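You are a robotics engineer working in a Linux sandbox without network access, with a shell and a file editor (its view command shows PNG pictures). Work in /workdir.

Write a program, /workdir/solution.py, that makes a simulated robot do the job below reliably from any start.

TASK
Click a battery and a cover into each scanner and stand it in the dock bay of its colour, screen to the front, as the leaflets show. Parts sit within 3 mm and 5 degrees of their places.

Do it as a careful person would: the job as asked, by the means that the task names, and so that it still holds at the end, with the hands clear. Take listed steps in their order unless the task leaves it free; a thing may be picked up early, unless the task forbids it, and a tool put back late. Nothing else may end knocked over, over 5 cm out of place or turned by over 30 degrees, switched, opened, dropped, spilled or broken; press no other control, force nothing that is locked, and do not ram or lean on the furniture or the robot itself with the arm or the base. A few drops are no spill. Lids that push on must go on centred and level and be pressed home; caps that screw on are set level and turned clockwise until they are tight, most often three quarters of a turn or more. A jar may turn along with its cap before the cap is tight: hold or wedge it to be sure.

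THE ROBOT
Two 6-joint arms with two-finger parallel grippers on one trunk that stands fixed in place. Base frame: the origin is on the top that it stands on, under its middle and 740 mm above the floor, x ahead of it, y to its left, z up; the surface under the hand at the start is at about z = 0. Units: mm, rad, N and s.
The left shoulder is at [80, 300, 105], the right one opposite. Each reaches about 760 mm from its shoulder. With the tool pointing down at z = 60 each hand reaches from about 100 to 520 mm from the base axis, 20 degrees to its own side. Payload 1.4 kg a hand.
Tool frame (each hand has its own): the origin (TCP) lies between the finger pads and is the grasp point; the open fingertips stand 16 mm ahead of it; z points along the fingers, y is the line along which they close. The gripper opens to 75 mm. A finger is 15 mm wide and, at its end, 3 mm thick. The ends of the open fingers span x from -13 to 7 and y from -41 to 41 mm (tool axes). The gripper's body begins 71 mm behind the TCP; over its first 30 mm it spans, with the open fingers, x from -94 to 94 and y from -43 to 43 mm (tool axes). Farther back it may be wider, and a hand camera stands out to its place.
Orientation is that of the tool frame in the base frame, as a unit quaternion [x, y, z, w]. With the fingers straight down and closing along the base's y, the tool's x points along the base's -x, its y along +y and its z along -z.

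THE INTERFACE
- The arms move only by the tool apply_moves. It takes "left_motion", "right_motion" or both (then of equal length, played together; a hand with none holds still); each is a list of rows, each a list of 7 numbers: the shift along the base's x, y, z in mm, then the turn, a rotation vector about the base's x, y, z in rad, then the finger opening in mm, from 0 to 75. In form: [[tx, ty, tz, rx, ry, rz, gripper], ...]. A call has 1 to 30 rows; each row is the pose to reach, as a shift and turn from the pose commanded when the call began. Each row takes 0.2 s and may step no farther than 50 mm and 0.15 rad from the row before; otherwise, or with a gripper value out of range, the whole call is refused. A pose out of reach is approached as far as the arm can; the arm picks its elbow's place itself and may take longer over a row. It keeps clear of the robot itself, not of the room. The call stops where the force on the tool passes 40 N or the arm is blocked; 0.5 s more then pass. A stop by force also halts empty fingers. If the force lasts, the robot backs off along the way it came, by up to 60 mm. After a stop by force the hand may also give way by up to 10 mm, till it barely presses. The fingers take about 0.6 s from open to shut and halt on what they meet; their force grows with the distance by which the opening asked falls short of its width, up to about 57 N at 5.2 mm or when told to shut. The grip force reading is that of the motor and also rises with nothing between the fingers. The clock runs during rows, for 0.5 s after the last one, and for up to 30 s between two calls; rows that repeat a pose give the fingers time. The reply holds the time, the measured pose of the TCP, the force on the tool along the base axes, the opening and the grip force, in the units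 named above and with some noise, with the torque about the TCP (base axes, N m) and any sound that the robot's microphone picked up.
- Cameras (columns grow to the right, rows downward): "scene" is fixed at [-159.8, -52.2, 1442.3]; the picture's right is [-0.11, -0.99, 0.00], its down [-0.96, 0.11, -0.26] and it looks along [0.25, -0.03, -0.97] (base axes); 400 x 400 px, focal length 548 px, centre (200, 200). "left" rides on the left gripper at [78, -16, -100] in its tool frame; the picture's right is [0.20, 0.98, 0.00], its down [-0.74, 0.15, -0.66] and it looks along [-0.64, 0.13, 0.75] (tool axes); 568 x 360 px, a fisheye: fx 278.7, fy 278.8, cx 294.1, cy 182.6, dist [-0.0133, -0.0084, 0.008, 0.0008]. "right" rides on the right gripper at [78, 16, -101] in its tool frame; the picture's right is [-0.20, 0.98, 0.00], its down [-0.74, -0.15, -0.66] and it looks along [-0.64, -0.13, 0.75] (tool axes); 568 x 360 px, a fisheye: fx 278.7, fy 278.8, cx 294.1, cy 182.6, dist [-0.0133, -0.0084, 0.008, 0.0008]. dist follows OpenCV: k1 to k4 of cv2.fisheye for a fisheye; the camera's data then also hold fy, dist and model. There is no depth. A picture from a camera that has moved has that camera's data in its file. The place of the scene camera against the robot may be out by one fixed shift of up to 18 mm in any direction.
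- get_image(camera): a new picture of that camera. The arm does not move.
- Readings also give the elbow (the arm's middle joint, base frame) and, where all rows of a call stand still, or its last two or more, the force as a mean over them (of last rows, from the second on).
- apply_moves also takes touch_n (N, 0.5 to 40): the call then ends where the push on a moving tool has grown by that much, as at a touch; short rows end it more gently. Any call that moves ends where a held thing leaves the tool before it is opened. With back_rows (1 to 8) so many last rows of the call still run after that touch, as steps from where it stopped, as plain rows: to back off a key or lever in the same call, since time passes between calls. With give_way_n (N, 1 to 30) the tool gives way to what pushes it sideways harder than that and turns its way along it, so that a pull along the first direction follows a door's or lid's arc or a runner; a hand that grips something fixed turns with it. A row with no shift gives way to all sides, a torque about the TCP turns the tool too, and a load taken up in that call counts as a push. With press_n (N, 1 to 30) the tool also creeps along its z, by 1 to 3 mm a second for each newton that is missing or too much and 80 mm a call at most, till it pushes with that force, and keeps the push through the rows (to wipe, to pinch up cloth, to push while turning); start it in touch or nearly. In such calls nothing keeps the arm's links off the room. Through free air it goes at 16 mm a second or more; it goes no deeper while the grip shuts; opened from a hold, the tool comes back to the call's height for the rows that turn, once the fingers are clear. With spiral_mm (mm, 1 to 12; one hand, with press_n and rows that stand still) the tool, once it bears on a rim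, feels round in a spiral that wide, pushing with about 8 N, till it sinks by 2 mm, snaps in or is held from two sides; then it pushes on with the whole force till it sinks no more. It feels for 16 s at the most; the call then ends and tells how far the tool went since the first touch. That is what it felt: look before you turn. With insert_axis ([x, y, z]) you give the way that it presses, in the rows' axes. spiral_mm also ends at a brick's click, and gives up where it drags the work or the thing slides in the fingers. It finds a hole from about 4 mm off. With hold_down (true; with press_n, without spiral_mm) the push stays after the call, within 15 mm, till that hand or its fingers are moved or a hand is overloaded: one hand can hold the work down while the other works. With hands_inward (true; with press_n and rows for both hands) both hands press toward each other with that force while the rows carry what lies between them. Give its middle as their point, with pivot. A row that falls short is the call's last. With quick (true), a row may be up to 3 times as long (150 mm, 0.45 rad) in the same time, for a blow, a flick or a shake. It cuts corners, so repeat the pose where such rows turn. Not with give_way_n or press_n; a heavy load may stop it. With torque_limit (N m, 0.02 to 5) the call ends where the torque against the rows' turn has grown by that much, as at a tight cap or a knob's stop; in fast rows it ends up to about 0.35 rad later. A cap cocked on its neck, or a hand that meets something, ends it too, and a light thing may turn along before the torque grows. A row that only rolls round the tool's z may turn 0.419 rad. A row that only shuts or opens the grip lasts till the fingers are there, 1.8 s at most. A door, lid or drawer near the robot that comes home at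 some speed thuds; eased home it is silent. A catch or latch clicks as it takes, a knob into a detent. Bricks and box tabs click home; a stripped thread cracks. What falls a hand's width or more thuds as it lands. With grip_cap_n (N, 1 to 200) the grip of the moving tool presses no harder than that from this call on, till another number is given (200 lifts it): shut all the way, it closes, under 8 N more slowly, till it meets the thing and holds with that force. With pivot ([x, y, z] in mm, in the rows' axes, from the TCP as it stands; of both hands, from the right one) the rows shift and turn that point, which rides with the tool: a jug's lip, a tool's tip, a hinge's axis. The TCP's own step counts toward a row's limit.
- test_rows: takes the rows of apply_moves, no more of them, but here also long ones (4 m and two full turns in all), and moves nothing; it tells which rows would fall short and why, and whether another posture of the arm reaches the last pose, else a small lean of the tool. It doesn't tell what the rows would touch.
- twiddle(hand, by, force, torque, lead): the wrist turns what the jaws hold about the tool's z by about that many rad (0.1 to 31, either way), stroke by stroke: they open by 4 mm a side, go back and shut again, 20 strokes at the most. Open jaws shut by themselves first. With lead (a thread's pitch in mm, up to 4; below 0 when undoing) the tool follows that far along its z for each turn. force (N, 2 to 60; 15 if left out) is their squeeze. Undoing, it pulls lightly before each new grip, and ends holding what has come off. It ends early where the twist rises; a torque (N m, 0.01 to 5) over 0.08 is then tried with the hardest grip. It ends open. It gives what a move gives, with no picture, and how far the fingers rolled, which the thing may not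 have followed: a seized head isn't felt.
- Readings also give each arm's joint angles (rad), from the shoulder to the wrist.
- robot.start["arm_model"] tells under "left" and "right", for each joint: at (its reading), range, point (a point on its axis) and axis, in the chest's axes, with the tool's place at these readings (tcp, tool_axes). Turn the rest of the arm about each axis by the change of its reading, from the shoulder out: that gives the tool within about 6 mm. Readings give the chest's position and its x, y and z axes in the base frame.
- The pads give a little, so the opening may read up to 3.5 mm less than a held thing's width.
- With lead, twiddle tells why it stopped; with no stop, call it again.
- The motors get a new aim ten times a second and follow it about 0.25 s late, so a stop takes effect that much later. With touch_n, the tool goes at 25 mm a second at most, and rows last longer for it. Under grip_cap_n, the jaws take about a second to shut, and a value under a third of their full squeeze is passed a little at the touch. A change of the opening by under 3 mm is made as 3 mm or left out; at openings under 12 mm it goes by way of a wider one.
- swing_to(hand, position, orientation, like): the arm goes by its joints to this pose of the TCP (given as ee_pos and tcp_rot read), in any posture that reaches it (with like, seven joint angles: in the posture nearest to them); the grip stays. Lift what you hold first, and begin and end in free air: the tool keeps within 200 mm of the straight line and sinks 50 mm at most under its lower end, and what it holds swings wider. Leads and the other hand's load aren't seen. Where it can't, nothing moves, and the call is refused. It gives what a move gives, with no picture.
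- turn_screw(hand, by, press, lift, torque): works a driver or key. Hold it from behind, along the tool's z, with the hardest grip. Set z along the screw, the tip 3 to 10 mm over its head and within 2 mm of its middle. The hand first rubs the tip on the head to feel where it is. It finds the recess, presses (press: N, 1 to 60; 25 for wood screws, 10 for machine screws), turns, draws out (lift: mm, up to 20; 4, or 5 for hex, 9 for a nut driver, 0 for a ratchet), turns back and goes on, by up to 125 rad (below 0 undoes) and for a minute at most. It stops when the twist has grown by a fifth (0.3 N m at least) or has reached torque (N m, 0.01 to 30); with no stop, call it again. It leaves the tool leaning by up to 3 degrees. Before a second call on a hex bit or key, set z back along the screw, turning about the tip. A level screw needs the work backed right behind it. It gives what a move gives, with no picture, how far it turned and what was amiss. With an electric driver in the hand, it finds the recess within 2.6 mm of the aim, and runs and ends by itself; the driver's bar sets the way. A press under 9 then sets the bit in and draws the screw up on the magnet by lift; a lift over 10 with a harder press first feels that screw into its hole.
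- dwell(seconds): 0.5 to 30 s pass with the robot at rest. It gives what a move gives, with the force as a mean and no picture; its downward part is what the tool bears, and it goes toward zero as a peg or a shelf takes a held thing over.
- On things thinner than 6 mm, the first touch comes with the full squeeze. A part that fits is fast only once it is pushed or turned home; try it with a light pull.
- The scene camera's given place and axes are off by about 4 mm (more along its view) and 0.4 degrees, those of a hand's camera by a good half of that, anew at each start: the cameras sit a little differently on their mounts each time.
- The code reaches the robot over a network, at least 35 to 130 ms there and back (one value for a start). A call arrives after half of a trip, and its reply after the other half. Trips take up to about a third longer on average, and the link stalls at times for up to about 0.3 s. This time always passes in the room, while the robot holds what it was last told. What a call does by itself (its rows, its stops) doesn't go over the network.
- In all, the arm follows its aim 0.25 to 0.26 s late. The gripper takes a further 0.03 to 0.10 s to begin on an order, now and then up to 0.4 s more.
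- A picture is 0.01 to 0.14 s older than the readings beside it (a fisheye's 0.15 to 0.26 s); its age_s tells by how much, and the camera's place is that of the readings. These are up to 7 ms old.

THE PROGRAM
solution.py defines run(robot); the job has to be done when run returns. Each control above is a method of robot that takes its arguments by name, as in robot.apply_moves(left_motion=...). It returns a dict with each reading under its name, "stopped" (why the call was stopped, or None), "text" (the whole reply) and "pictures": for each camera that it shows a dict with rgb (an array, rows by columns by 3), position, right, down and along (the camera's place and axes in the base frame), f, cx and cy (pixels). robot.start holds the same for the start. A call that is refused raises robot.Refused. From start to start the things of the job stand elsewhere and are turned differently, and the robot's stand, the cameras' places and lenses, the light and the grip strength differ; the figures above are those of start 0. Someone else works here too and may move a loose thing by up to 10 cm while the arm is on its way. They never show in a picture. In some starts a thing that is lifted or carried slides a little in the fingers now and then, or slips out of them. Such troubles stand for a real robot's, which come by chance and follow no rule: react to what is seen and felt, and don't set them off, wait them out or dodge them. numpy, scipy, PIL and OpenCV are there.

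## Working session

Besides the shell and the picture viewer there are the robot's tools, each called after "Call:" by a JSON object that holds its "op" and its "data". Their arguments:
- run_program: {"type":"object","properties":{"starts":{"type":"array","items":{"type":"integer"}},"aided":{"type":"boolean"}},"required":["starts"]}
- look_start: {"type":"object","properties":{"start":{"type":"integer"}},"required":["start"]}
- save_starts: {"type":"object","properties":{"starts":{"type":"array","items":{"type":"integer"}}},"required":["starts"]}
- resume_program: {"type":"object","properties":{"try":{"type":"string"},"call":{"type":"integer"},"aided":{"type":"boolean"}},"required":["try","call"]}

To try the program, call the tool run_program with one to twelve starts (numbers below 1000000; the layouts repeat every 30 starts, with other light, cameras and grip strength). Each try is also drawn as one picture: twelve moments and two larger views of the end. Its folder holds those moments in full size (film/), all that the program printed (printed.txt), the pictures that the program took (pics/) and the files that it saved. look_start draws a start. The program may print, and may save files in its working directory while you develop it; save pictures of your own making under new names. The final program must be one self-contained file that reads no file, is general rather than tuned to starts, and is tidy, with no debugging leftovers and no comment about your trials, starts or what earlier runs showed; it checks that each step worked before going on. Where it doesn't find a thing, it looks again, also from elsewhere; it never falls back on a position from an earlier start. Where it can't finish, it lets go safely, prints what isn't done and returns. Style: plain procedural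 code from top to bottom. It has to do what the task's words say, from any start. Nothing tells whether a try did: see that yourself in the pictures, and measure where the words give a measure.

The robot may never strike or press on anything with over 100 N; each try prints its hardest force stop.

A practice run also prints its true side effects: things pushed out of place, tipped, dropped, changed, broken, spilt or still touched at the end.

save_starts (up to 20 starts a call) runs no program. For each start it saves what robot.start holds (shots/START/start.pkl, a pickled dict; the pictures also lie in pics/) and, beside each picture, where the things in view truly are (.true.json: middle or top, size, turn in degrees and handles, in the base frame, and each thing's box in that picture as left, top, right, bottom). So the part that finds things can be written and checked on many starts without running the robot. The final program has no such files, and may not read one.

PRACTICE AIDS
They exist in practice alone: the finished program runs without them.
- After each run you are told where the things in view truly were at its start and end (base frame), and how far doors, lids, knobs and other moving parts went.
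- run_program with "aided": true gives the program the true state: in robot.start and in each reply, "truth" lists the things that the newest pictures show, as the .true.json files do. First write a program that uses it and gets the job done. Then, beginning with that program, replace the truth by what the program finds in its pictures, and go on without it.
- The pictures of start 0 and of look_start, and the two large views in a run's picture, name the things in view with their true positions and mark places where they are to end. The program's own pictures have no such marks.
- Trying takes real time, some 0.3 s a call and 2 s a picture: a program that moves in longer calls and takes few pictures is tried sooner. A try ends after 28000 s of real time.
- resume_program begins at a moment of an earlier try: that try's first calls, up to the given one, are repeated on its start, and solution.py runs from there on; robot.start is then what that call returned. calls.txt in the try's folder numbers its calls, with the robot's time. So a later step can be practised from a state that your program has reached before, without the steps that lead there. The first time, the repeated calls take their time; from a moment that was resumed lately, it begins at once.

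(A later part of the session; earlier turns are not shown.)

```bash
cd /workdir && cat src/10_head.py src/20_arm.py
```

```text
"""Clicks a battery and a cover into each scanner and stands it in the dock bay of its colour.

The hand cameras find every part by fitting its outline to the picture. The same fits correct the arms' joint
readings. Each scanner is brought to where both hands reach, gets its battery and its cover there, is passed from one
hand to the other so that it is held from the screen side, and is lowered into its bay.

Units are mm, rad and N. A pose is a 4 x 4 matrix. A part's own frame stands in the middle of its underside as it lies
on the table, with x across it, y toward its head and z up.
"""
from functools import lru_cache
from itertools import product

import cv2
import numpy as np
from scipy.spatial import ConvexHull
from scipy.spatial.transform import Rotation

HANDS = ("left", "right")
SIDE = {"left": 1, "right": -1}
OTHER = {"left": "right", "right": "left"}
COLOURS = ("red", "yellow", "green", "blue")

SIZE = {"scanner": (56, 150, 28), "battery": (36, 56, 18), "cover": (52, 72, 13.5)}
SEAT = {"battery": 10.0, "cover": 18.0}
TIP_HEIGHT = {"scanner": 4.0, "battery": 10.5, "cover": 3.0}
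PADS, FOOT = (0, 0, 12), (0, -74.8, 9)
BAY_PITCH, BAY_TOP, BAY_FLOOR = 87.3, 39.6, 12.0

PAINT = {"table": (170, 160, 135), "red": (150, 50, 48), "yellow": (165, 135, 35), "green": (50, 120, 70),
         "blue": (55, 90, 165), "black": (58, 58, 62), "grey": (165, 165, 168), "shade": (130, 130, 130),
         "print": (105, 105, 108), "orange": (200, 120, 50), "finger": (60, 60, 65), "blind": (60, 60, 65)}
PAINT.update({"lit " + name: np.multiply(PAINT[name], 1.5) for name in COLOURS})

JOINTS = [0, 1, 3, 4, 5, 6]
PLAY = np.array([0.006, 0.014, 0.014, 0.012, 0.011, 0.011])
LASH = np.full(6, 0.002)
STIFFNESS = np.array([80, 80, 80, 10, 10, 10]) * 1000.0
JITTER = 0.002
MATTERS = np.array([1, 1, 0.3, 30, 30, 30])
MISREAD = np.radians([0.7, 0.7, 0.9, 2.2, 2.2, 3.0])
SLOP = np.radians([0.18, 0.15, 0.2, 0.25, 0.25, 0.2])
SLOTS = 40

arms = {}
things = []
world = {}


class Trouble(Exception):
    """A step did not work out."""


# ---------------------------------------------------------------- poses

def turn(vector):
    return Rotation.from_rotvec(vector).as_matrix()


def frame(rotation, place):
    rotation, place = np.asarray(rotation, float), np.asarray(place, float)
    pose = np.zeros(np.broadcast_shapes(rotation.shape[:-2], place.shape[:-1]) + (4, 4))
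    pose[..., :3, :3], pose[..., :3, 3], pose[..., 3, 3] = rotation, place, 1
    return pose


def shift(x=0.0, y=0.0, z=0.0):
    return frame(np.eye(3), [x, y, z])


def flat(x, y, yaw):
    return frame(turn([0, 0, yaw]), [x, y, 0])


def yaw_of(pose):
    return np.arctan2(pose[1, 0], pose[0, 0])


def twist(six):
    return frame(turn(six[3:]), six[:3])


def untwist(pose):
    return np.r_[pose[:3, 3], Rotation.from_matrix(pose[:3, :3]).as_rotvec()]


def inverse(pose):
    return np.linalg.inv(pose)


def apply(pose, points):
    return np.asarray(points, float) @ np.swapaxes(pose[..., :3, :3], -1, -2) + pose[..., None, :3, 3]


def pointing(place, yaw=0.0, tilt=0.0):
    """Tool pose that points down, tilted toward where its camera looks and then turned about the vertical."""
    return frame(turn([0, 0, yaw]) @ turn([0, -tilt, 0]) @ np.diag([-1.0, 1, -1]), place)


def distance(first, second):
    """How far two poses differ, in mm at the ends of a small part."""
    return np.linalg.norm(untwist(inverse(first) @ second) * [1, 1, 1, 30, 30, 30])


def apart(first, second):
    return np.linalg.norm(first[:2, 3] - second[:2, 3])


# ---------------------------------------------------------------- arms

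def ask(control, **arguments):
    """Calls the robot, and counts the clicks that it hears."""
    try:
        reply = getattr(world["robot"], control)(**arguments)
    except world["robot"].Refused as refusal:
        raise Trouble("the robot refused: %s" % refusal)
    heard = reply["text"].partition("heard:")[2]
    world["clicks"] += "snap" in heard or "click" in heard
    return reply


def set_up_arm(hand, start):
    model = start["arm_model"][hand]
    chest = frame(np.transpose(start["chest axes"]), start["chest position"])
    axis = np.array(model["axis"])[JOINTS] @ chest[:3, :3].T
    tool = frame(Rotation.from_matrix(np.transpose(model["tool_axes"])).as_matrix(), model["tcp"])
    arm = arms[hand] = {
        "at": np.array(model["at"])[JOINTS], "range": np.array(model["range"])[JOINTS],
        "point": apply(chest, np.array(model["point"])[JOINTS]), "axis": axis / np.linalg.norm(axis, axis=1)[:, None],
        "tool": chest @ tool, "first": 15 * HANDS.index(hand), "bias": np.zeros(15), "play": np.zeros(6), "lag": np.zeros(6),
        "opening": 75.0, "gap": start[hand + "_finger_gap"], "held": None}
    arm["square"] = arm["at"] * [0, 1, 1, 1, 0, 0] + [0, 0, 0, 0, np.pi / 2, 0]
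    arm["q"] = read_joints(hand, read_pose(hand, start))
    arm["stated mount"] = arm["mount"] = inverse(read_pose(hand, start)) @ camera_pose(start["pictures"][hand])
    arm["mount spread"] = np.diag(np.square([2, 2, 2, 0.003, 0.003, 0.003]))
    causes = np.diag(np.r_[MISREAD, SLOP, 2.5, 2.5, 2.5])
    causes[12:, :6] = -jacobian(hand, arm["q"])[:3] * MISREAD
    world["spread"][arm["first"]:, arm["first"]:][:15, :15] = causes @ causes.T
    tools, points, axes = chain(hand, arm["square"])
    arm["plane"] = tools[0], points[0], axes[0]


def read_pose(hand, reply):
    return frame(Rotation.from_quat(reply[hand + "_tcp_rot"]).as_matrix(), reply[hand + "_ee_pos"])


def standing(hand):
    """How far the whole arm stands from where its readings put it."""
    return shift(*arms[hand]["bias"][12:])


def read_joints(hand, pose):
    return joints_for(hand, standing(hand) @ pose, exact=True)


def chain(hand, q):
    """Tool poses, points on the joints and joint axes for rows of joint angles."""
    arm, q = arms[hand], np.atleast_2d(q)
    pose, points, axes = np.tile(standing(hand), (len(q), 1, 1)), [], []
    for j, (point, axis) in enumerate(zip(arm["point"], arm["axis"])):
        points.append(pose[:, :3, :3] @ point + pose[:, :3, 3])
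        axes.append(pose[:, :3, :3] @ axis)
        rotation = turn(np.outer(q[:, j] - arm["at"][j], axis))
        pose = pose @ frame(rotation, point - rotation @ point)
    return pose @ arm["tool"], np.stack(points, 1), np.stack(axes, 1)


def jacobian(hand, q, place=None):
    """How a point that rides on the tool shifts, and how it turns, with each joint."""
    tools, points, axes = chain(hand, q)
    place = tools[0, :3, 3] if place is None else place
    return np.vstack([np.cross(axes[0], place - points[0]).T, axes[0].T])


def joints_for(hand, poses, exact=False):
    """Joint angles, elbow up, for one tool pose or many; nan where the arm is too short."""
    arm = arms[hand]
    tool, point, axis = arm["plane"] if "plane" in arm else [part[0] for part in chain(hand, arm["square"])]
    wrist = point[4] + axis[4] * ((point[5] - point[4]) @ axis[4])
    motion = inverse(standing(hand)) @ np.reshape(poses, (-1, 4, 4)) @ inverse(tool)
    reach = apply(motion, [wrist])[:, 0] - point[0]
    bearing = np.arctan2(reach[:, 1], reach[:, 0])
    lean = Rotation.from_matrix(tool[:3, :3] @ np.diag([-1.0, 1, -1]))
    rest = Rotation.from_rotvec(np.outer(-bearing, [0, 0, 1])) * Rotation.from_matrix(motion[:, :3, :3])
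    pitch, sway, roll = (lean.inv() * rest * lean).as_euler("YXZ").T
    shoulder, elbow, knuckle, wrist = [complex(*(p - point[0])[::2]) for p in (point[1], point[2], point[3], wrist)]
    aim = np.hypot(reach[:, 0], reach[:, 1]) + 1j * reach[:, 2] - (wrist - knuckle) * np.exp(-1j * pitch) - shoulder
    upper, lower = elbow - shoulder, knuckle - elbow
    cosine = (abs(upper) ** 2 + abs(aim) ** 2 - abs(lower) ** 2) / (2 * abs(upper) * abs(aim))
    raised = abs(upper) * np.exp(1j * (np.angle(aim) + np.arccos(np.clip(cosine, -1, 1))))
    first, second = np.angle(upper / raised), np.angle(lower / (aim - raised))
    q = arm["square"] + np.c_[bearing * np.sign(axis[0, 2]), first, second - first, pitch - second,
                              sway * np.sign(axis[4, 0]), roll * np.sign(axis[5, 2])]
    q[np.abs(cosine) > 1] = np.nan
    if np.ndim(poses) > 2:
        return q
    if exact and not np.isnan(q).any():
        now = chain(hand, q)[0][0]
        miss = np.r_[poses[:3, 3] - now[:3, 3], untwist(poses @ inverse(now))[3:]]
        q += np.linalg.lstsq(jacobian(hand, q), miss, rcond=1e-6)[0]
    return q[0]


def offset(hand):
    """What has to be added to the joint readings to give the true angles."""
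    return arms[hand]["bias"][:6] + arms[hand]["bias"][6:12] - arms[hand]["lag"]


def true_joints(hand):
    return arms[hand]["q"] + offset(hand)


def tool_pose(hand):
    return chain(hand, true_joints(hand))[0][0]


def joint_room(hand, q):
    """How far true joint angles stay from the nearest stop."""
    low, high = arms[hand]["range"].T + offset(hand)
    return np.nan_to_num(np.minimum(q - low, high - q).min(-1), nan=-1.0)


# ---------------------------------------------------------------- clearance

def hand_balls(hand, opening):
    """Balls (x, y, z, radius) in the tool frame that fill the hand. The first eight are the fingers' ends."""
    ends = [(5, 1.5, 14, 2), (-5, 1.5, 14, 2), (4, 2.5, 4, 3), (-14, 2, 4, 3)]
    finger = [(3, 3.5, -9, 4), (-10, 3, -6, 4), (-23, 2, -8, 4), (0, 6, -26, 7), (-36, 3, -26, 7), (-4, 11, -48, 12),
              (-30, 8, -48, 11), (-58, 6, -48, 10), (-88, 11, -62, 13), (-4, 11, -64, 13), (-46, 11, -64, 13)]
    balls = [(x, s * (opening / 2 + y), z, r) for part in (ends, finger) for s in (-1, 1) for x, y, z, r in part]
    balls += [(x, y, -80, 15) for x in (-15, -78) for y in (-32, 0, 32)]
    balls += [(80, -16 * SIDE[hand], -100, 15), (52, -12 * SIDE[hand], -106, 9), (20, -8 * SIDE[hand], -110, 9)]
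    return np.array(balls + [(-45, 0, z, 33) for z in (-100, -135, -170, -205)], float)


def arm_balls(hand, q, opening):
    """Centres (rows of q, balls, 3) and radii of the balls that fill the hand and then the forearm."""
    tools, points, _ = chain(hand, q)
    balls = hand_balls(hand, opening)
    links = [points[:, 4]] + [points[:, 2] + (points[:, 3] - points[:, 2]) * t for t in np.linspace(1, 0, 6)]
    centres = np.concatenate([apply(tools, balls[:, :3]), np.stack(links, 1)], 1)
    return centres, np.r_[balls[:, 3], [38] * 7], tools, points


def load_balls(kind):
    """Balls that fill a part, in its own frame."""
    width, length, height = SIZE[kind]
    r = height / 2 if kind != "scanner" else 9
    balls = [(x, y, r, r) for x in np.linspace(r - width / 2, width / 2 - r, 3)
             for y in np.linspace(r - length / 2, length / 2 - r, int(length / 16) + 1)]
    if kind == "scanner":
        balls += [(x, y, 22, 10) for x in (-17, 17) for y in (-27, 0, 27, 62)]
    return np.array(balls, float)


def blocks(skip=()):
    """Pose of the middle and half size of a box round everything that stands on the table."""
    found = [(shift(*foot_of(hand)), np.array([36, 100, 6])) for hand in HANDS]
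    for thing in things:
        if thing["kind"] == "dock":
            parts = [((0, 0, 6), (200, 35, 6)), ((0, 0, 20), (168, 18, 20))]
        else:
            width, length, height = SIZE[thing["kind"]]
            height = 32 if thing.get("cover") else height
            parts = [((0, 0, height / 2), (width / 2, length / 2, height / 2))]
        if not thing["hand"] and not any(thing is other for other in skip):
            found += [(thing["pose"] @ shift(*middle), np.array(half)) for middle, half in parts]
    return found


def block_distance(points, pose, half):
    out = np.abs(apply(inverse(pose), points)) - half
    return np.linalg.norm(np.maximum(out, 0), axis=-1) + np.minimum(out.max(-1), 0)


def line_distance(points, first, last):
    first, last = np.asarray(first, float)[..., None, :], np.asarray(last, float)[..., None, :]
    along = np.clip(((points - first) * (last - first)).sum(-1) / ((last - first) ** 2).sum(-1), 0, 1)
    return np.linalg.norm(points - first - along[..., None] * (last - first), axis=-1)


def leaflet_distance(points):
    """Distance from the leaflets, which lean back behind the dock."""
    dock = find("dock")
    foot = dock["pose"][0, 3] + 25 if dock else 440
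    return np.maximum((foot + 0.36 * points[..., 2] - points[..., 0]) * 0.94, points[..., 2] - 275)


def wall_y():
    """How far left the arms may go: the bench stands against a wall."""
    dock = find("dock")
    return max(dock["pose"][1, 3] + 570, 415) if dock else 415


def trunk_distance(points):
    return np.minimum(line_distance(points, [0, 0, -40], [0, 0, 15]) - 56, line_distance(points, [0, 0, 0], [0, 0, 700]) - 26)


def foot_of(hand):
    """The middle of the plate on which an arm stands."""
    return arms[hand]["point"][0] * [1, 1, 0]


def own_room(hand, centres, radii, _, points):
    """From arm_balls, the least room between the hand and the arm's base, its upper arm and the trunk."""
    centres, radii = centres[:, :-7], radii[:-7]
    gaps = [line_distance(centres, foot_of(hand), foot_of(hand) + [0, 0, 70]) - 58,
            line_distance(centres, points[:, 1], points[:, 2]) - 33, trunk_distance(centres)]
    return (np.min(gaps, 0) - radii).min(1)


def clearance(hand, q, opening, load=None, skip=(), partner=True):
    """Least room round the arm, and round a load (kind, pose in the tool frame), for rows of true joint angles."""
    centres, radii, tools, points = arm_balls(hand, q, opening)
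    room = np.minimum((centres[:, 8:, 2] - radii[8:]).min(1), own_room(hand, centres, radii, tools, points))
    if load:
        balls = load_balls(load[0])
        carried = apply(tools @ load[1], balls[:, :3])
        aside = np.minimum(line_distance(carried, foot_of(hand), foot_of(hand) + [0, 0, 110]) - 45, carried[..., 2])
        room = np.minimum(room, (aside - balls[:, 3]).min(1))
        centres, radii = np.concatenate([centres, carried], 1), np.r_[radii, balls[:, 3]]
    gaps = [trunk_distance(centres), leaflet_distance(centres), wall_y() - centres[..., 1]]
    gaps += [block_distance(centres, pose, half) for pose, half in blocks(skip)]
    if partner:
        others, sizes, _, joints = arm_balls(OTHER[hand], true_joints(OTHER[hand]), arms[OTHER[hand]]["gap"])
        others, held = others[0], arms[OTHER[hand]]["held"]
        if held:
            balls = load_balls(held["kind"])
            others, sizes = np.vstack([others, apply(held["pose"], balls[:, :3])]), np.r_[sizes, balls[:, 3]]
        gaps.append((np.linalg.norm(centres[:, :, None] - others, axis=-1) - sizes).min(-1))
        gaps.append(line_distance(centres, joints[0, 1], joints[0, 2]) - 45)
    return np.minimum(room, (np.min(gaps, 0) - radii).min(1))


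def load_of(hand):
    held = arms[hand]["held"]
    return held and (held["kind"], held["grip"])


# ---------------------------------------------------------------- motion

def note_joints(hand, q, commanded=0.0, plan=None):
    """Takes in a new reading. Tracks how far each joint's aim leads its motor, and its link lags behind that."""
    arm = arms[hand]
    if np.isnan(q).any():
        return
    moved, run = q - arm["q"], np.zeros(6)
    track = q if plan is None else plan + np.linspace(0, 1, len(plan) + 1)[1:, None] * (q - plan[-1])
    for step in np.diff(np.vstack([arm["q"], track]), axis=0):
        arm["lag"], run = np.clip(arm["lag"] + step, -LASH, LASH), np.clip(run + step / 0.02, -1, 1)
    arm["q"], arm["play"] = q, arm["play"] + commanded - moved
    if plan is not None:
        arm["play"] += run ** 2 * np.clip(np.sign(run) * PLAY - arm["play"], -PLAY, PLAY)
    keep = np.exp(-np.linalg.norm(moved) / 0.4 - np.minimum(np.abs(moved), 0.005) * 20)
    rows = arm["first"] + 6 + np.arange(6)
    arm["bias"][6:12] *= keep
    world["spread"][rows] *= keep[:, None]
    world["spread"][:, rows] *= keep
    world["spread"][rows, rows] += (1 - keep ** 2) * SLOP ** 2
    if arm["held"]:
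        arm["held"]["pose"] = tool_pose(hand) @ arm["held"]["grip"]


def rows_for(hand, aims):
    """Rows of apply_moves that take the joints' aims through these values."""
    arm = arms[hand]
    tools = chain(hand, np.vstack([arm["q"] + arm["play"], aims]))[0]
    turns = Rotation.from_matrix(tools[:, :3, :3] @ tools[0, :3, :3].T).as_rotvec()
    for last, spin in zip(turns, turns[1:]):
        if np.linalg.norm(spin - last) > np.pi:
            spin *= 1 - 2 * np.pi / np.linalg.norm(spin)
    return np.c_[tools[:, :3, 3] - tools[0, :3, 3], turns, np.full(len(turns), arm["opening"])][1:].tolist()


def strides(hand, path):
    """How far the tool shifts, and how far it turns, from each row of joint angles to the next."""
    tools = chain(hand, path)[0]
    turned = Rotation.from_matrix(tools[1:, :3, :3] @ np.swapaxes(tools[:-1, :3, :3], 1, 2)).magnitude()
    return np.array([np.linalg.norm(np.diff(tools[:, :3, 3], axis=0), axis=1), turned])


def command(hand, aims, plan=None):
    """One call of apply_moves. plan holds where the motors are expected on the way, if they move freely."""
    arm = arms[hand]
    before = arm["q"] + arm["play"]
    aims = np.vstack([before, aims])
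    long = np.flatnonzero(np.maximum(*strides(hand, aims) / [[47], [0.14]]) > 1)
    aims = np.insert(aims, long + 1, (aims[long] + aims[long + 1]) / 2, axis=0)[1:]
    reply = ask("apply_moves", **{hand + "_motion": rows_for(hand, aims)})
    short = "out of reach" in reply["text"]
    note_joints(hand, read_joints(hand, read_pose(hand, reply)), aims[-1] - before, None if reply["stopped"] or short else plan)
    arm["gap"], arm["force"] = reply[hand + "_finger_gap"], np.array(reply[hand + "_contact_force"])
    if short and np.abs(arm["play"]).max() > 0.04:
        reply["stopped"] = reply["stopped"] or "the pose is out of reach"
    if reply["stopped"]:
        arm["play"] = np.zeros(6)
    return reply


def relax(hand):
    """Takes back any push."""
    arm = arms[hand]
    spare = arm["play"] - np.clip(arm["play"], -PLAY, PLAY)
    if (np.abs(spare) > PLAY).any():
        steps = np.linspace(0, 1, int(np.abs(spare).max() / 0.025) + 2)[1:, None]
        command(hand, arm["q"] + arm["play"] - steps * spare)


def follow(hand, path, speed=40.0, rest=2, free=True):
    """Runs along rows of true joint angles, at this many mm a row. Each aim leads its joint by friction and backlash."""
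    arm = arms[hand]
    relax(hand)
    path = np.vstack([true_joints(hand), path])
    length = np.r_[0, np.cumsum(np.maximum(*strides(hand, path) / [[speed], [min(0.1, speed / 250)]]) + 1e-6)]
    steps = np.linspace(0, length[-1], int(np.ceil(length[-1])) + 1)
    path = np.transpose([np.interp(steps, length, column) for column in path.T]) - offset(hand)
    reply, lead, lag, motors, aims = None, arm["play"], arm["lag"], [], []
    for last, q in zip(path, path[1:]):
        share, way = np.clip(np.abs(q - last) / 0.002, 0, 1), np.sign(q - last)
        lead, lag = lead + share * (way * PLAY - lead), lag + share * (way * LASH - lag)
        motors.append(q + lag - arm["lag"])
        aims.append(motors[-1] + lead)
    for some in np.array_split(np.arange(len(aims)), len(aims) // 24 + 1):
        some = np.r_[some, [-1] * rest] if some[-1] == len(aims) - 1 else some
        reply = command(hand, np.array(aims)[some], np.array(motors)[some] if free else None)
        if reply["stopped"]:
            break
    return reply


def straight(hand, first, last, step=12.0):
    """True joint angles along the straight line between two tool poses, without the first."""
    spin = untwist(last @ inverse(first))[3:]
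    count = int(max(np.linalg.norm(last[:3, 3] - first[:3, 3]) / step, np.linalg.norm(spin) / 0.1)) + 1
    t = np.linspace(0, 1, count + 1)[1:, None]
    q = joints_for(hand, frame(turn(t * spin) @ first[:3, :3], first[:3, 3] + t * (last[:3, 3] - first[:3, 3])))
    q[-1] = joints_for(hand, last, exact=True)
    return q


def checked(reply):
    if reply["stopped"]:
        raise Trouble("the move was stopped: " + reply["stopped"])
    return reply


def slide(hand, goal, speed=12.0, free=True):
    """Goes straight to a tool pose nearby."""
    path = straight(hand, tool_pose(hand), goal, step=5.0)
    if joint_room(hand, path).min() < min(0.015, joint_room(hand, true_joints(hand)) - 0.002):
        raise Trouble("a pose is out of reach")
    return follow(hand, path, speed, free=free)


def miss_of(hand, goal, point):
    """How far a point of the tool, and the tool's turn, are from where a pose puts them. Height matters less."""
    here = tool_pose(hand)
    return MATTERS * np.r_[apply(goal, [point])[0] - apply(here, [point])[0], untwist(goal @ inverse(here))[3:]]


def nudge(hand, goal, within, point=PADS):
    """Works toward a pose nearby. Joints stick and slip, so it moves only those that are worth their jitter."""
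    arm = arms[hand]
    choices = np.array(list(product((0, 1), repeat=6)))[1:]
    loose = np.outer([-0.8, 0.8], PLAY)
    for _ in range(6):
        miss, before = miss_of(hand, goal, point), arm["q"]
        if np.linalg.norm(miss) < within:
            return
        if np.abs(arm["play"]).max() > 0.06:
            raise Trouble("the %s arm is held up" % hand)
        rates = MATTERS[:, None] * jacobian(hand, true_joints(hand), apply(tool_pose(hand), [point])[0])
        steps = np.linalg.pinv(rates * choices[:, None], 1e-6) @ miss
        best = (np.square(steps @ rates.T - miss).sum(1) + choices @ np.square(JITTER * rates).sum(0)).argmin()
        way = np.sign(steps[best]) * choices[best]
        side = (way > 0).astype(int), np.arange(6)
        loose = np.array([np.minimum(loose[0], arm["play"]), np.maximum(loose[1], arm["play"])])
        leads = np.where(way, steps[best] + loose[side] + way * LASH - arm["lag"], 0.4 * arm["play"] + 0.6 * loose.mean(0))
        checked(command(hand, [before + leads] * 2))
        stuck = (arm["q"] - before) * way < JITTER / 2
        loose[side] = np.where(way, arm["play"] + way * JITTER * stuck, loose[side])


def push(hand, goal, force):
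    """Adds a downward force at the fingertips, and steers them toward a tool pose meanwhile."""
    arm, q = arms[hand], true_joints(hand)
    tips = apply(tool_pose(hand), [[0, 0, 14]])[0]
    step = -jacobian(hand, q, tips)[2] * force / STIFFNESS
    step += 0.7 * (joints_for(hand, shift(z=tool_pose(hand)[2, 3] - goal[2, 3]) @ goal, exact=True) - q)
    return command(hand, arm["q"] + arm["play"] + np.outer([0.25, 0.5, 0.75, 1, 1], np.nan_to_num(step)))


def swing(first, last):
    count = int(np.abs(last - first).max() / 0.035) + 1
    return first + np.linspace(0, 1, count + 1)[1:, None] * (last - first)


def ways(hand, goal):
    """Paths to a tool pose, the plainest first: up, across by the joints, and down."""
    here, q = tool_pose(hand), true_joints(hand)
    middle = np.array([0, 0.1, 1.25, 1.1, np.pi / 2, 0])
    for height in (0, 85, 110, 140, 190)[int(apart(here, goal) > 80):]:
        ends = [shift(z=max(0, height - pose[2, 3])) @ pose for pose in (here, goal)]
        up, down = straight(hand, here, ends[0]), straight(hand, goal, ends[1])[::-1]
        up, down = np.vstack([q, up]), np.vstack([down, joints_for(hand, goal, exact=True)])
        up = up[np.minimum.accumulate(joint_room(hand, up)) > min(0.03, joint_room(hand, q) - 0.001)]
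        down = down[np.minimum.accumulate(joint_room(hand, down[::-1]))[::-1] > 0.01]
        if not len(up) or not len(down):
            continue
        yield np.vstack([up, swing(up[-1], down[0]), down])
        across = straight(hand, chain(hand, up[-1])[0][0], chain(hand, down[0])[0][0])
        if joint_room(hand, across).min() > 0.02 and np.abs(np.diff(np.vstack([up[-1], across]), axis=0)).max() < 0.3:
            yield np.vstack([up, across, down])
        for share in (0.5, 0.0, 1.0) if height > 110 else ():
            between = up[-1] + share * (down[0] - up[-1])
            via = np.r_[between[0], middle[1:5], between[5]]
            yield np.vstack([up, swing(up[-1], via), swing(via, down[0]), down])


def plan_way(hand, goal, skip=()):
    """The first path that keeps clear of everything and that the robot accepts, or None.

    A path may begin and end with little room, but should soon gain more.
    """
    tight = []
    for path in ways(hand, goal):
        room = clearance(hand, path, max(arms[hand]["gap"], arms[hand]["opening"]), load_of(hand), skip)
        places = chain(hand, path)[0][:, :3, 3]
        if places[:, 2].min() < min(places[0, 2], places[-1, 2], 60) - 3:
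            continue
        need = np.min([room[end] - 1.5 + 0.1 * np.linalg.norm(places - places[end], axis=1) for end in (0, -1)], 0)
        if (room >= np.minimum(need, 14)).all():
            if accepted(hand, path):
                return path
        elif (room >= np.minimum(need, 6)).all():
            tight.append((np.minimum(room - np.minimum(need, 14), 0).sum(), path))
    return next((path for _, path in sorted(tight, key=lambda way: -way[0])[:4] if accepted(hand, path)), None)


def accepted(hand, path):
    aims = path[np.linspace(0, len(path) - 1, min(len(path), 24)).round().astype(int)] - offset(hand)
    reply = ask("test_rows", **{hand + "_motion": rows_for(hand, aims)})
    return not any("fall short" in key for key in reply)


def travel(hand, goal, skip=()):
    path = plan_way(hand, goal, skip)
    if path is None:
        raise Trouble("no clear way for the %s hand" % hand)
    checked(follow(hand, path, 26.0 if arms[hand]["held"] else 38.0))


def set_fingers(hand, opening):
    arm = arms[hand]
    arm["opening"] = float(opening)
    return command(hand, [arm["q"] + arm["play"]] * 4)


def all_of(kind, colour=None):
    return [thing for thing in things if (thing["kind"], thing["colour"]) == (kind, colour)]


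def find(kind, colour=None):
    return next(iter(all_of(kind, colour)), None)
```

```bash
cd /workdir && cat src/30_cam.py
```

```text
# ---------------------------------------------------------------- shapes

def solid(points, stuff, radius=0.0):
    """A convex piece of one colour whose edges are rounded by a radius."""
    points = np.array(points, float)
    hull = ConvexHull(points)
    normals = hull.equations[:, :3]
    edges = np.array([(corners[k - 1], corners[k - 2], face, other)
                      for face, (corners, near) in enumerate(zip(hull.simplices, hull.neighbors))
                      for k, other in enumerate(near) if other > face and normals[face] @ normals[other] < 0.9999])
    planes = np.unique(normals.round(5) + 0.0, axis=0)
    if radius:
        bevels = normals[edges[:, 2]] + normals[edges[:, 3]]
        planes = np.vstack([planes, bevels / np.linalg.norm(bevels, axis=1)[:, None]])
    return {"ends": points[edges[:, :2]], "faces": normals[edges[:, 2:]], "planes": planes,
            "levels": (points @ planes.T).max(0) + radius, "stuff": stuff, "radius": radius}


def prism(corners, low, high, stuff):
    return solid([(x, y, z) for z in (low, high) for x, y in corners], stuff)


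def box(xs, ys, zs, stuff, radius=0.0):
    inset = np.array([radius, -radius])
    return solid([(x, y, z) for x in xs + inset for y in ys + inset for z in zs + inset], stuff, radius)


@lru_cache(None)
def shape(kind, colour=None, covered=False):
    if kind == "scanner":
        back = ((-26.05, 26.05), (-36, 36), (18, 31.5)) if covered else ((-22.6, 22.6), (-32.6, 32.6), (18, 18.9))
        return [box((-27.85, 27.85), (-74.8, 74.8), (0, 18), colour, 2.9), box(*back, "black"),
                box((-25, 25), (45.9, 74.6), (12, 28), colour, 4.5), box((-25, 25), (-46, 72), (-0.1, 0), "black"),
                box((-10.05, 10.05), (-7.6, 0.85), (-0.2, -0.1), "orange"), box((-20.1, 20.1), (-43.7, -11), (-0.2, -0.1), "grey"),
                box((-22, 22), (-46, -44), (-0.2, -0.1), "blind")]
    if kind == "battery":
        corners = [(-17.6, -27.7), (17.6, -27.7), (17.6, 15.6), (5.3, 27.7), (-17.6, 27.7)]
        return [prism(corners, 17.7, 17.9, "grey"), prism(corners, 0, 17.7, "shade"),
                prism([(-7.65, 6.14), (4.65, 6.14), (-1.5, 13.16)], 17.9, 18, "black"),
                box((-11.1, 7.8), (-21.7, -16), (17.9, 18), "print")]
    if kind == "cover":
        return [box((-26.05, 26.05), (-36, 36), (0, 13.3), "black")]
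    pieces = [box((-179.9, 179.9), (-34.2, 34.2), (0, 10.6), "black")]
    for name in COLOURS:
        across = (bay_x(name) - 36.4, bay_x(name) + 36.4)
        pieces += [box(across, (-17.2, 17.2), (10.6, BAY_TOP), name), box(across, (-17.2, -13), (BAY_TOP, BAY_TOP + 0.04), "lit " + name)]
    return pieces


def shape_of(thing):
    return shape(thing["kind"], thing["colour"], bool(thing.get("cover")))


def bay_x(colour):
    return (COLOURS.index(colour) - 1.5) * BAY_PITCH


def bay_pose(colour):
    """A scanner's pose when it stands in its bay, head up and screen to the front."""
    upright = frame([[-1, 0, 0], [0, 0, 1], [0, 1, 0]], [bay_x(colour), 0, BAY_FLOOR])
    return find("dock")["pose"] @ upright @ shift(*np.negative(FOOT))


@lru_cache(64)
def hand_shape(gap, stuff):
    """The fingers as the camera sees them, for a fit ("finger") or with all that hides the view ("blind")."""
    tip = [(x, y, 17.05) for x in (6.1, -7.2) for y in (0, 2)]
    knee = [(6.1, 0, -11.1), (6.1, 7, -11.1), (-28.5, 0, -11.1), (-28.5, 2, -11.1)]
    root = [(6.1, 24, -52), (6.1, 0, -52), (-48.8, 0, -40), (-48.8, 2, -40)]
    pieces, body = [tip + knee, knee + root], []
    if stuff == "blind":
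        pieces.append(root + [(x, y, z) for x, z in ((6.1, -64), (-100, -56)) for y in (0, 24)])
        body = [box((-94, 8), (-66, 66), (-230, -62), stuff), box((8, 60), (-30, 30), (-125, -95), stuff)]
    return [solid([(x, s * (y + gap / 2 + 0.57), z) for x, y, z in piece], stuff)
            for s in (-1, 1) for piece in pieces] + body


def entry(piece, eye, directions):
    """How far rays run till they enter a convex piece."""
    gap = piece["levels"] + (1.5 if piece["stuff"] == "blind" else 0) - piece["planes"] @ eye
    rate = directions @ piece["planes"].T
    run = gap / np.where(np.abs(rate) < 1e-9, 1e-9, rate)
    enters, leaves = np.where(rate < 0, run, -np.inf).max(1), np.where(rate >= 0, run, np.inf).min(1)
    return np.where((enters < leaves) & (leaves > 0), enters, np.inf)


# ---------------------------------------------------------------- cameras

def camera_pose(picture):
    axes = np.transpose([picture["right"], picture["down"], picture["along"]])
    return frame(Rotation.from_matrix(axes).as_matrix(), picture["position"])


def eye_pose(hand):
    return tool_pose(hand) @ arms[hand]["mount"]


def project(lens, points):
    """Pixels of points in the camera's frame."""
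    aside = np.hypot(points[..., 0], points[..., 1]) + 1e-9
    angle = np.arctan2(aside, points[..., 2])
    scale = angle * np.polyval(np.r_[lens["dist"][::-1], 1], angle ** 2) / aside
    return np.stack([lens["cx"] + lens["f"] * scale * points[..., 0], lens["cy"] + lens["fy"] * scale * points[..., 1]], -1)


def in_picture(lens, points, border=4):
    pixels = project(lens, points)
    inside = (pixels > border) & (pixels < np.array(lens["rgb"].shape[1::-1]) - 1 - border)
    return inside.all(-1) & (points[..., 2] > 0.55 * np.linalg.norm(points, axis=-1))


def tones(rgb):
    """Brightness, redness and blueness, all logarithmic."""
    level = np.log(np.asarray(rgb, np.float32) + np.float32(12))
    return np.stack([level.mean(-1), 2 * (level[..., 0] - level[..., 1]), 2 * (level[..., 2] - level[..., 1])], -1)


def sample(image, pixels):
    return cv2.remap(image, pixels.astype(np.float32), None, cv2.INTER_LINEAR, borderMode=cv2.BORDER_REPLICATE)


def take_picture(hand):
    picture = ask("get_image", camera=hand)["pictures"][hand]
    note_joints(hand, read_joints(hand, camera_pose(picture) @ inverse(arms[hand]["stated mount"])))
    world["looks"] += 1
    soft = cv2.GaussianBlur(picture["rgb"].astype(np.float32), (0, 0), 0.6)
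    return dict(picture, hand=hand, soft=soft, tones=tones(soft))


# ---------------------------------------------------------------- fitting outlines

def outline(picture, pieces, pose, others):
    """Points on the visible outline of a shape at a pose in the camera's frame, with the step in tone across each.

    others holds the poses and shapes of what may stand in front of it or behind it.
    """
    eye, rows = inverse(pose)[:3, 3], []
    for number, piece in enumerate(pieces):
        facing = np.einsum("efi,ei->ef", piece["faces"], piece["ends"][:, 0] - eye)
        for edge in np.flatnonzero((facing[:, 0] * facing[:, 1] < 0) & (piece["stuff"] not in ("blind", "shade"))):
            first, last = piece["ends"][edge]
            length = np.linalg.norm(last - first)
            count = int(length / 2.5)
            along = (0.8 + (np.arange(count) + 0.5) / max(count, 1) * (length - 1.6)) / length
            out = np.cross(last - first, first - eye)
            out *= np.sign(out @ piece["faces"][edge].sum(0)) / np.linalg.norm(out)
            rows.append(np.c_[first + along[:, None] * (last - first) + piece["radius"] * out,
                              np.tile(np.r_[out, number], (count, 1))])
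    rows = np.vstack(rows)
    points, out, owner = rows[:, :3], rows[:, 3:6] @ pose[:3, :3].T, rows[:, 6].astype(int)
    seen = apply(pose, points)
    depth = np.linalg.norm(seen, axis=1)
    rays, pixels = seen / depth[:, None], project(picture, seen)
    tangent = project(picture, seen + 0.2 * np.cross(out, rays)) - pixels
    normal = tangent[:, ::-1] * [1, -1] / np.linalg.norm(tangent, axis=1)[:, None]
    normal *= np.sign(((project(picture, seen + 0.2 * out) - pixels) * normal).sum(1))[:, None]
    hits, stuff = [], []
    for place, parts in [(pose, pieces)] + others:
        hits += [entry(piece, inverse(place)[:3, 3], rays @ place[:3, :3]) for piece in parts]
        stuff += [piece["stuff"] for piece in parts]
    hits, stuff = np.transpose(hits + [depth + 1e4]), np.array(stuff + ["table"])
    hits[np.arange(len(hits)), owner] = np.inf
    behind, own = hits.argmin(1), hits[:, :len(pieces)]
    exposed = (own.min(1) > depth - 0.7) & ((behind >= len(pieces)) | (stuff[behind] != stuff[owner]))
    tone = tones([PAINT[name] for name in stuff])
    step = tone[behind] - tone[owner]
    good = exposed & in_picture(picture, seen) & (hits.min(1) > depth - 0.7) & (stuff[behind] != "blind")
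    good &= np.linalg.norm(step, axis=1) > 0.1
    return {"points": points[good], "pixels": pixels[good], "normal": normal[good], "step": step[good],
            "owner": owner[good], "share": good.sum() / exposed.sum()}


def match(picture, edges, reach):
    """For each point of an outline, how far out the picture's edge lies, and how clear it is (0 to 1)."""
    offsets = np.arange(-reach - 3, reach + 3.01, 0.5)
    normal = edges["normal"][:, None]
    across = edges["pixels"][:, None] + offsets[:, None] * normal
    tone, colour = [np.mean([sample(picture[layer], across + aside * normal[..., ::-1] * [1, -1])
                             for aside in (-1.2, 0, 1.2)], 0) for layer in ("tones", "soft")]
    size = np.linalg.norm(edges["step"], axis=1)[:, None]
    profile = np.einsum("nsc,nc->ns", tone, edges["step"] / size)
    rise, offsets = profile[:, 8:-4] - profile[:, 4:-8], offsets[6:-6]
    best = (np.minimum(rise, 0.5 * size + 0.1 * rise) * np.exp(-0.5 * (offsets / reach) ** 2)).argmax(1)
    index = np.arange(len(best))
    near = colour[index[:, None], best[:, None] + np.arange(13)]
    profile = np.einsum("nsc,nc->ns", near, near[:, 9:11].mean(1) - near[:, 2:4].mean(1))
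    slope = np.maximum(profile[:, 3:-1] - profile[:, 1:-3], 0)
    slope = np.maximum(slope - 0.4 * slope.max(1)[:, None], 0) + 1e-9
    clear = np.clip(rise[index, best] / (0.04 + 0.12 * size[:, 0]) - 0.5, 0, 1)
    return offsets[best] + slope @ np.arange(-2, 2.1, 0.5) / slope.sum(1), clear


def fit(picture, pieces, expected, spread, others, guess=None, reaches=(10, 6, 3, 2)):
    """Fits a shape's pose in the camera's frame, given where it is expected and the covariance of that."""
    pose, prior = expected if guess is None else guess, np.linalg.inv(spread)
    for reach in reaches:
        edges = outline(picture, pieces, pose, others)
        if len(edges["points"]) < 10:
            return {"pose": pose, "quality": 0.0, "share": 0.0, "information": np.zeros((6, 6))}
        points, normal = edges["points"], edges["normal"]
        offsets, clear = match(picture, edges, reach)
        goal = edges["pixels"] + offsets[:, None] * normal
        for scale in (0.8, 0.4, 0.25, 0.2):
            seen = apply(pose, points)
            pixels = project(picture, seen)
            rates = ((project(picture, seen + 0.01 * pose[:3, :3].T[:, None]) - pixels) * normal).sum(-1).T / 0.01
            rates = np.c_[rates, np.cross(points, rates)]
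            miss = ((goal - pixels) * normal).sum(1)
            weight = clear / (1 + (miss / (scale * reach)) ** 2) ** 2 / (0.5 * reach) ** 2
            information = rates.T @ (rates * weight[:, None])
            pull = rates.T @ (weight * miss) + prior @ untwist(inverse(pose) @ expected)
            pose = pose @ twist(np.linalg.solve(information + prior, pull))
    votes = np.minimum(1, 20 / np.bincount(edges["owner"])[edges["owner"]]) * np.linalg.norm(edges["step"], axis=1).clip(0, 0.7)
    close = np.abs(miss) < np.maximum(1, 0.65 * picture["f"] / np.linalg.norm(seen, axis=1))
    return {"pose": pose, "quality": np.average(clear * close, weights=votes), "share": edges["share"], "information": information}


def surroundings(picture, thing=None, own_hand=True, without=None):
    """Poses in the camera's frame, and shapes, of the hands and of the things near one thing."""
    hand = picture["hand"]
    to_eye = inverse(eye_pose(hand))
    found = [(to_eye @ tool_pose(name), hand_shape(round(arms[name]["gap"], 1), "blind")[:7 if name == hand else 8])
             for name in HANDS if name != hand or own_hand]
    for other in things:
        span = 330 if thing is None or "dock" in (thing["kind"], other["kind"]) else 200
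        near = other["hand"] or apart(other["pose"], thing["pose"] if thing else tool_pose(hand)) < span
        if near and other is not thing and other is not without:
            found.append((to_eye @ other["pose"], shape_of(other)))
    return found


def fit_mount(picture):
    """Learns from the fingers' outline how the camera sits on the hand."""
    arm = arms[picture["hand"]]
    found = fit(picture, hand_shape(round(arm["gap"], 1), "finger"), inverse(arm["mount"]), arm["mount spread"],
                surroundings(picture, own_hand=False))
    if found["quality"] > 0.6:
        arm["mount"] = inverse(found["pose"])
        arm["mount spread"] = np.linalg.inv(np.linalg.inv(arm["mount spread"]) + 0.3 * found["information"])
```

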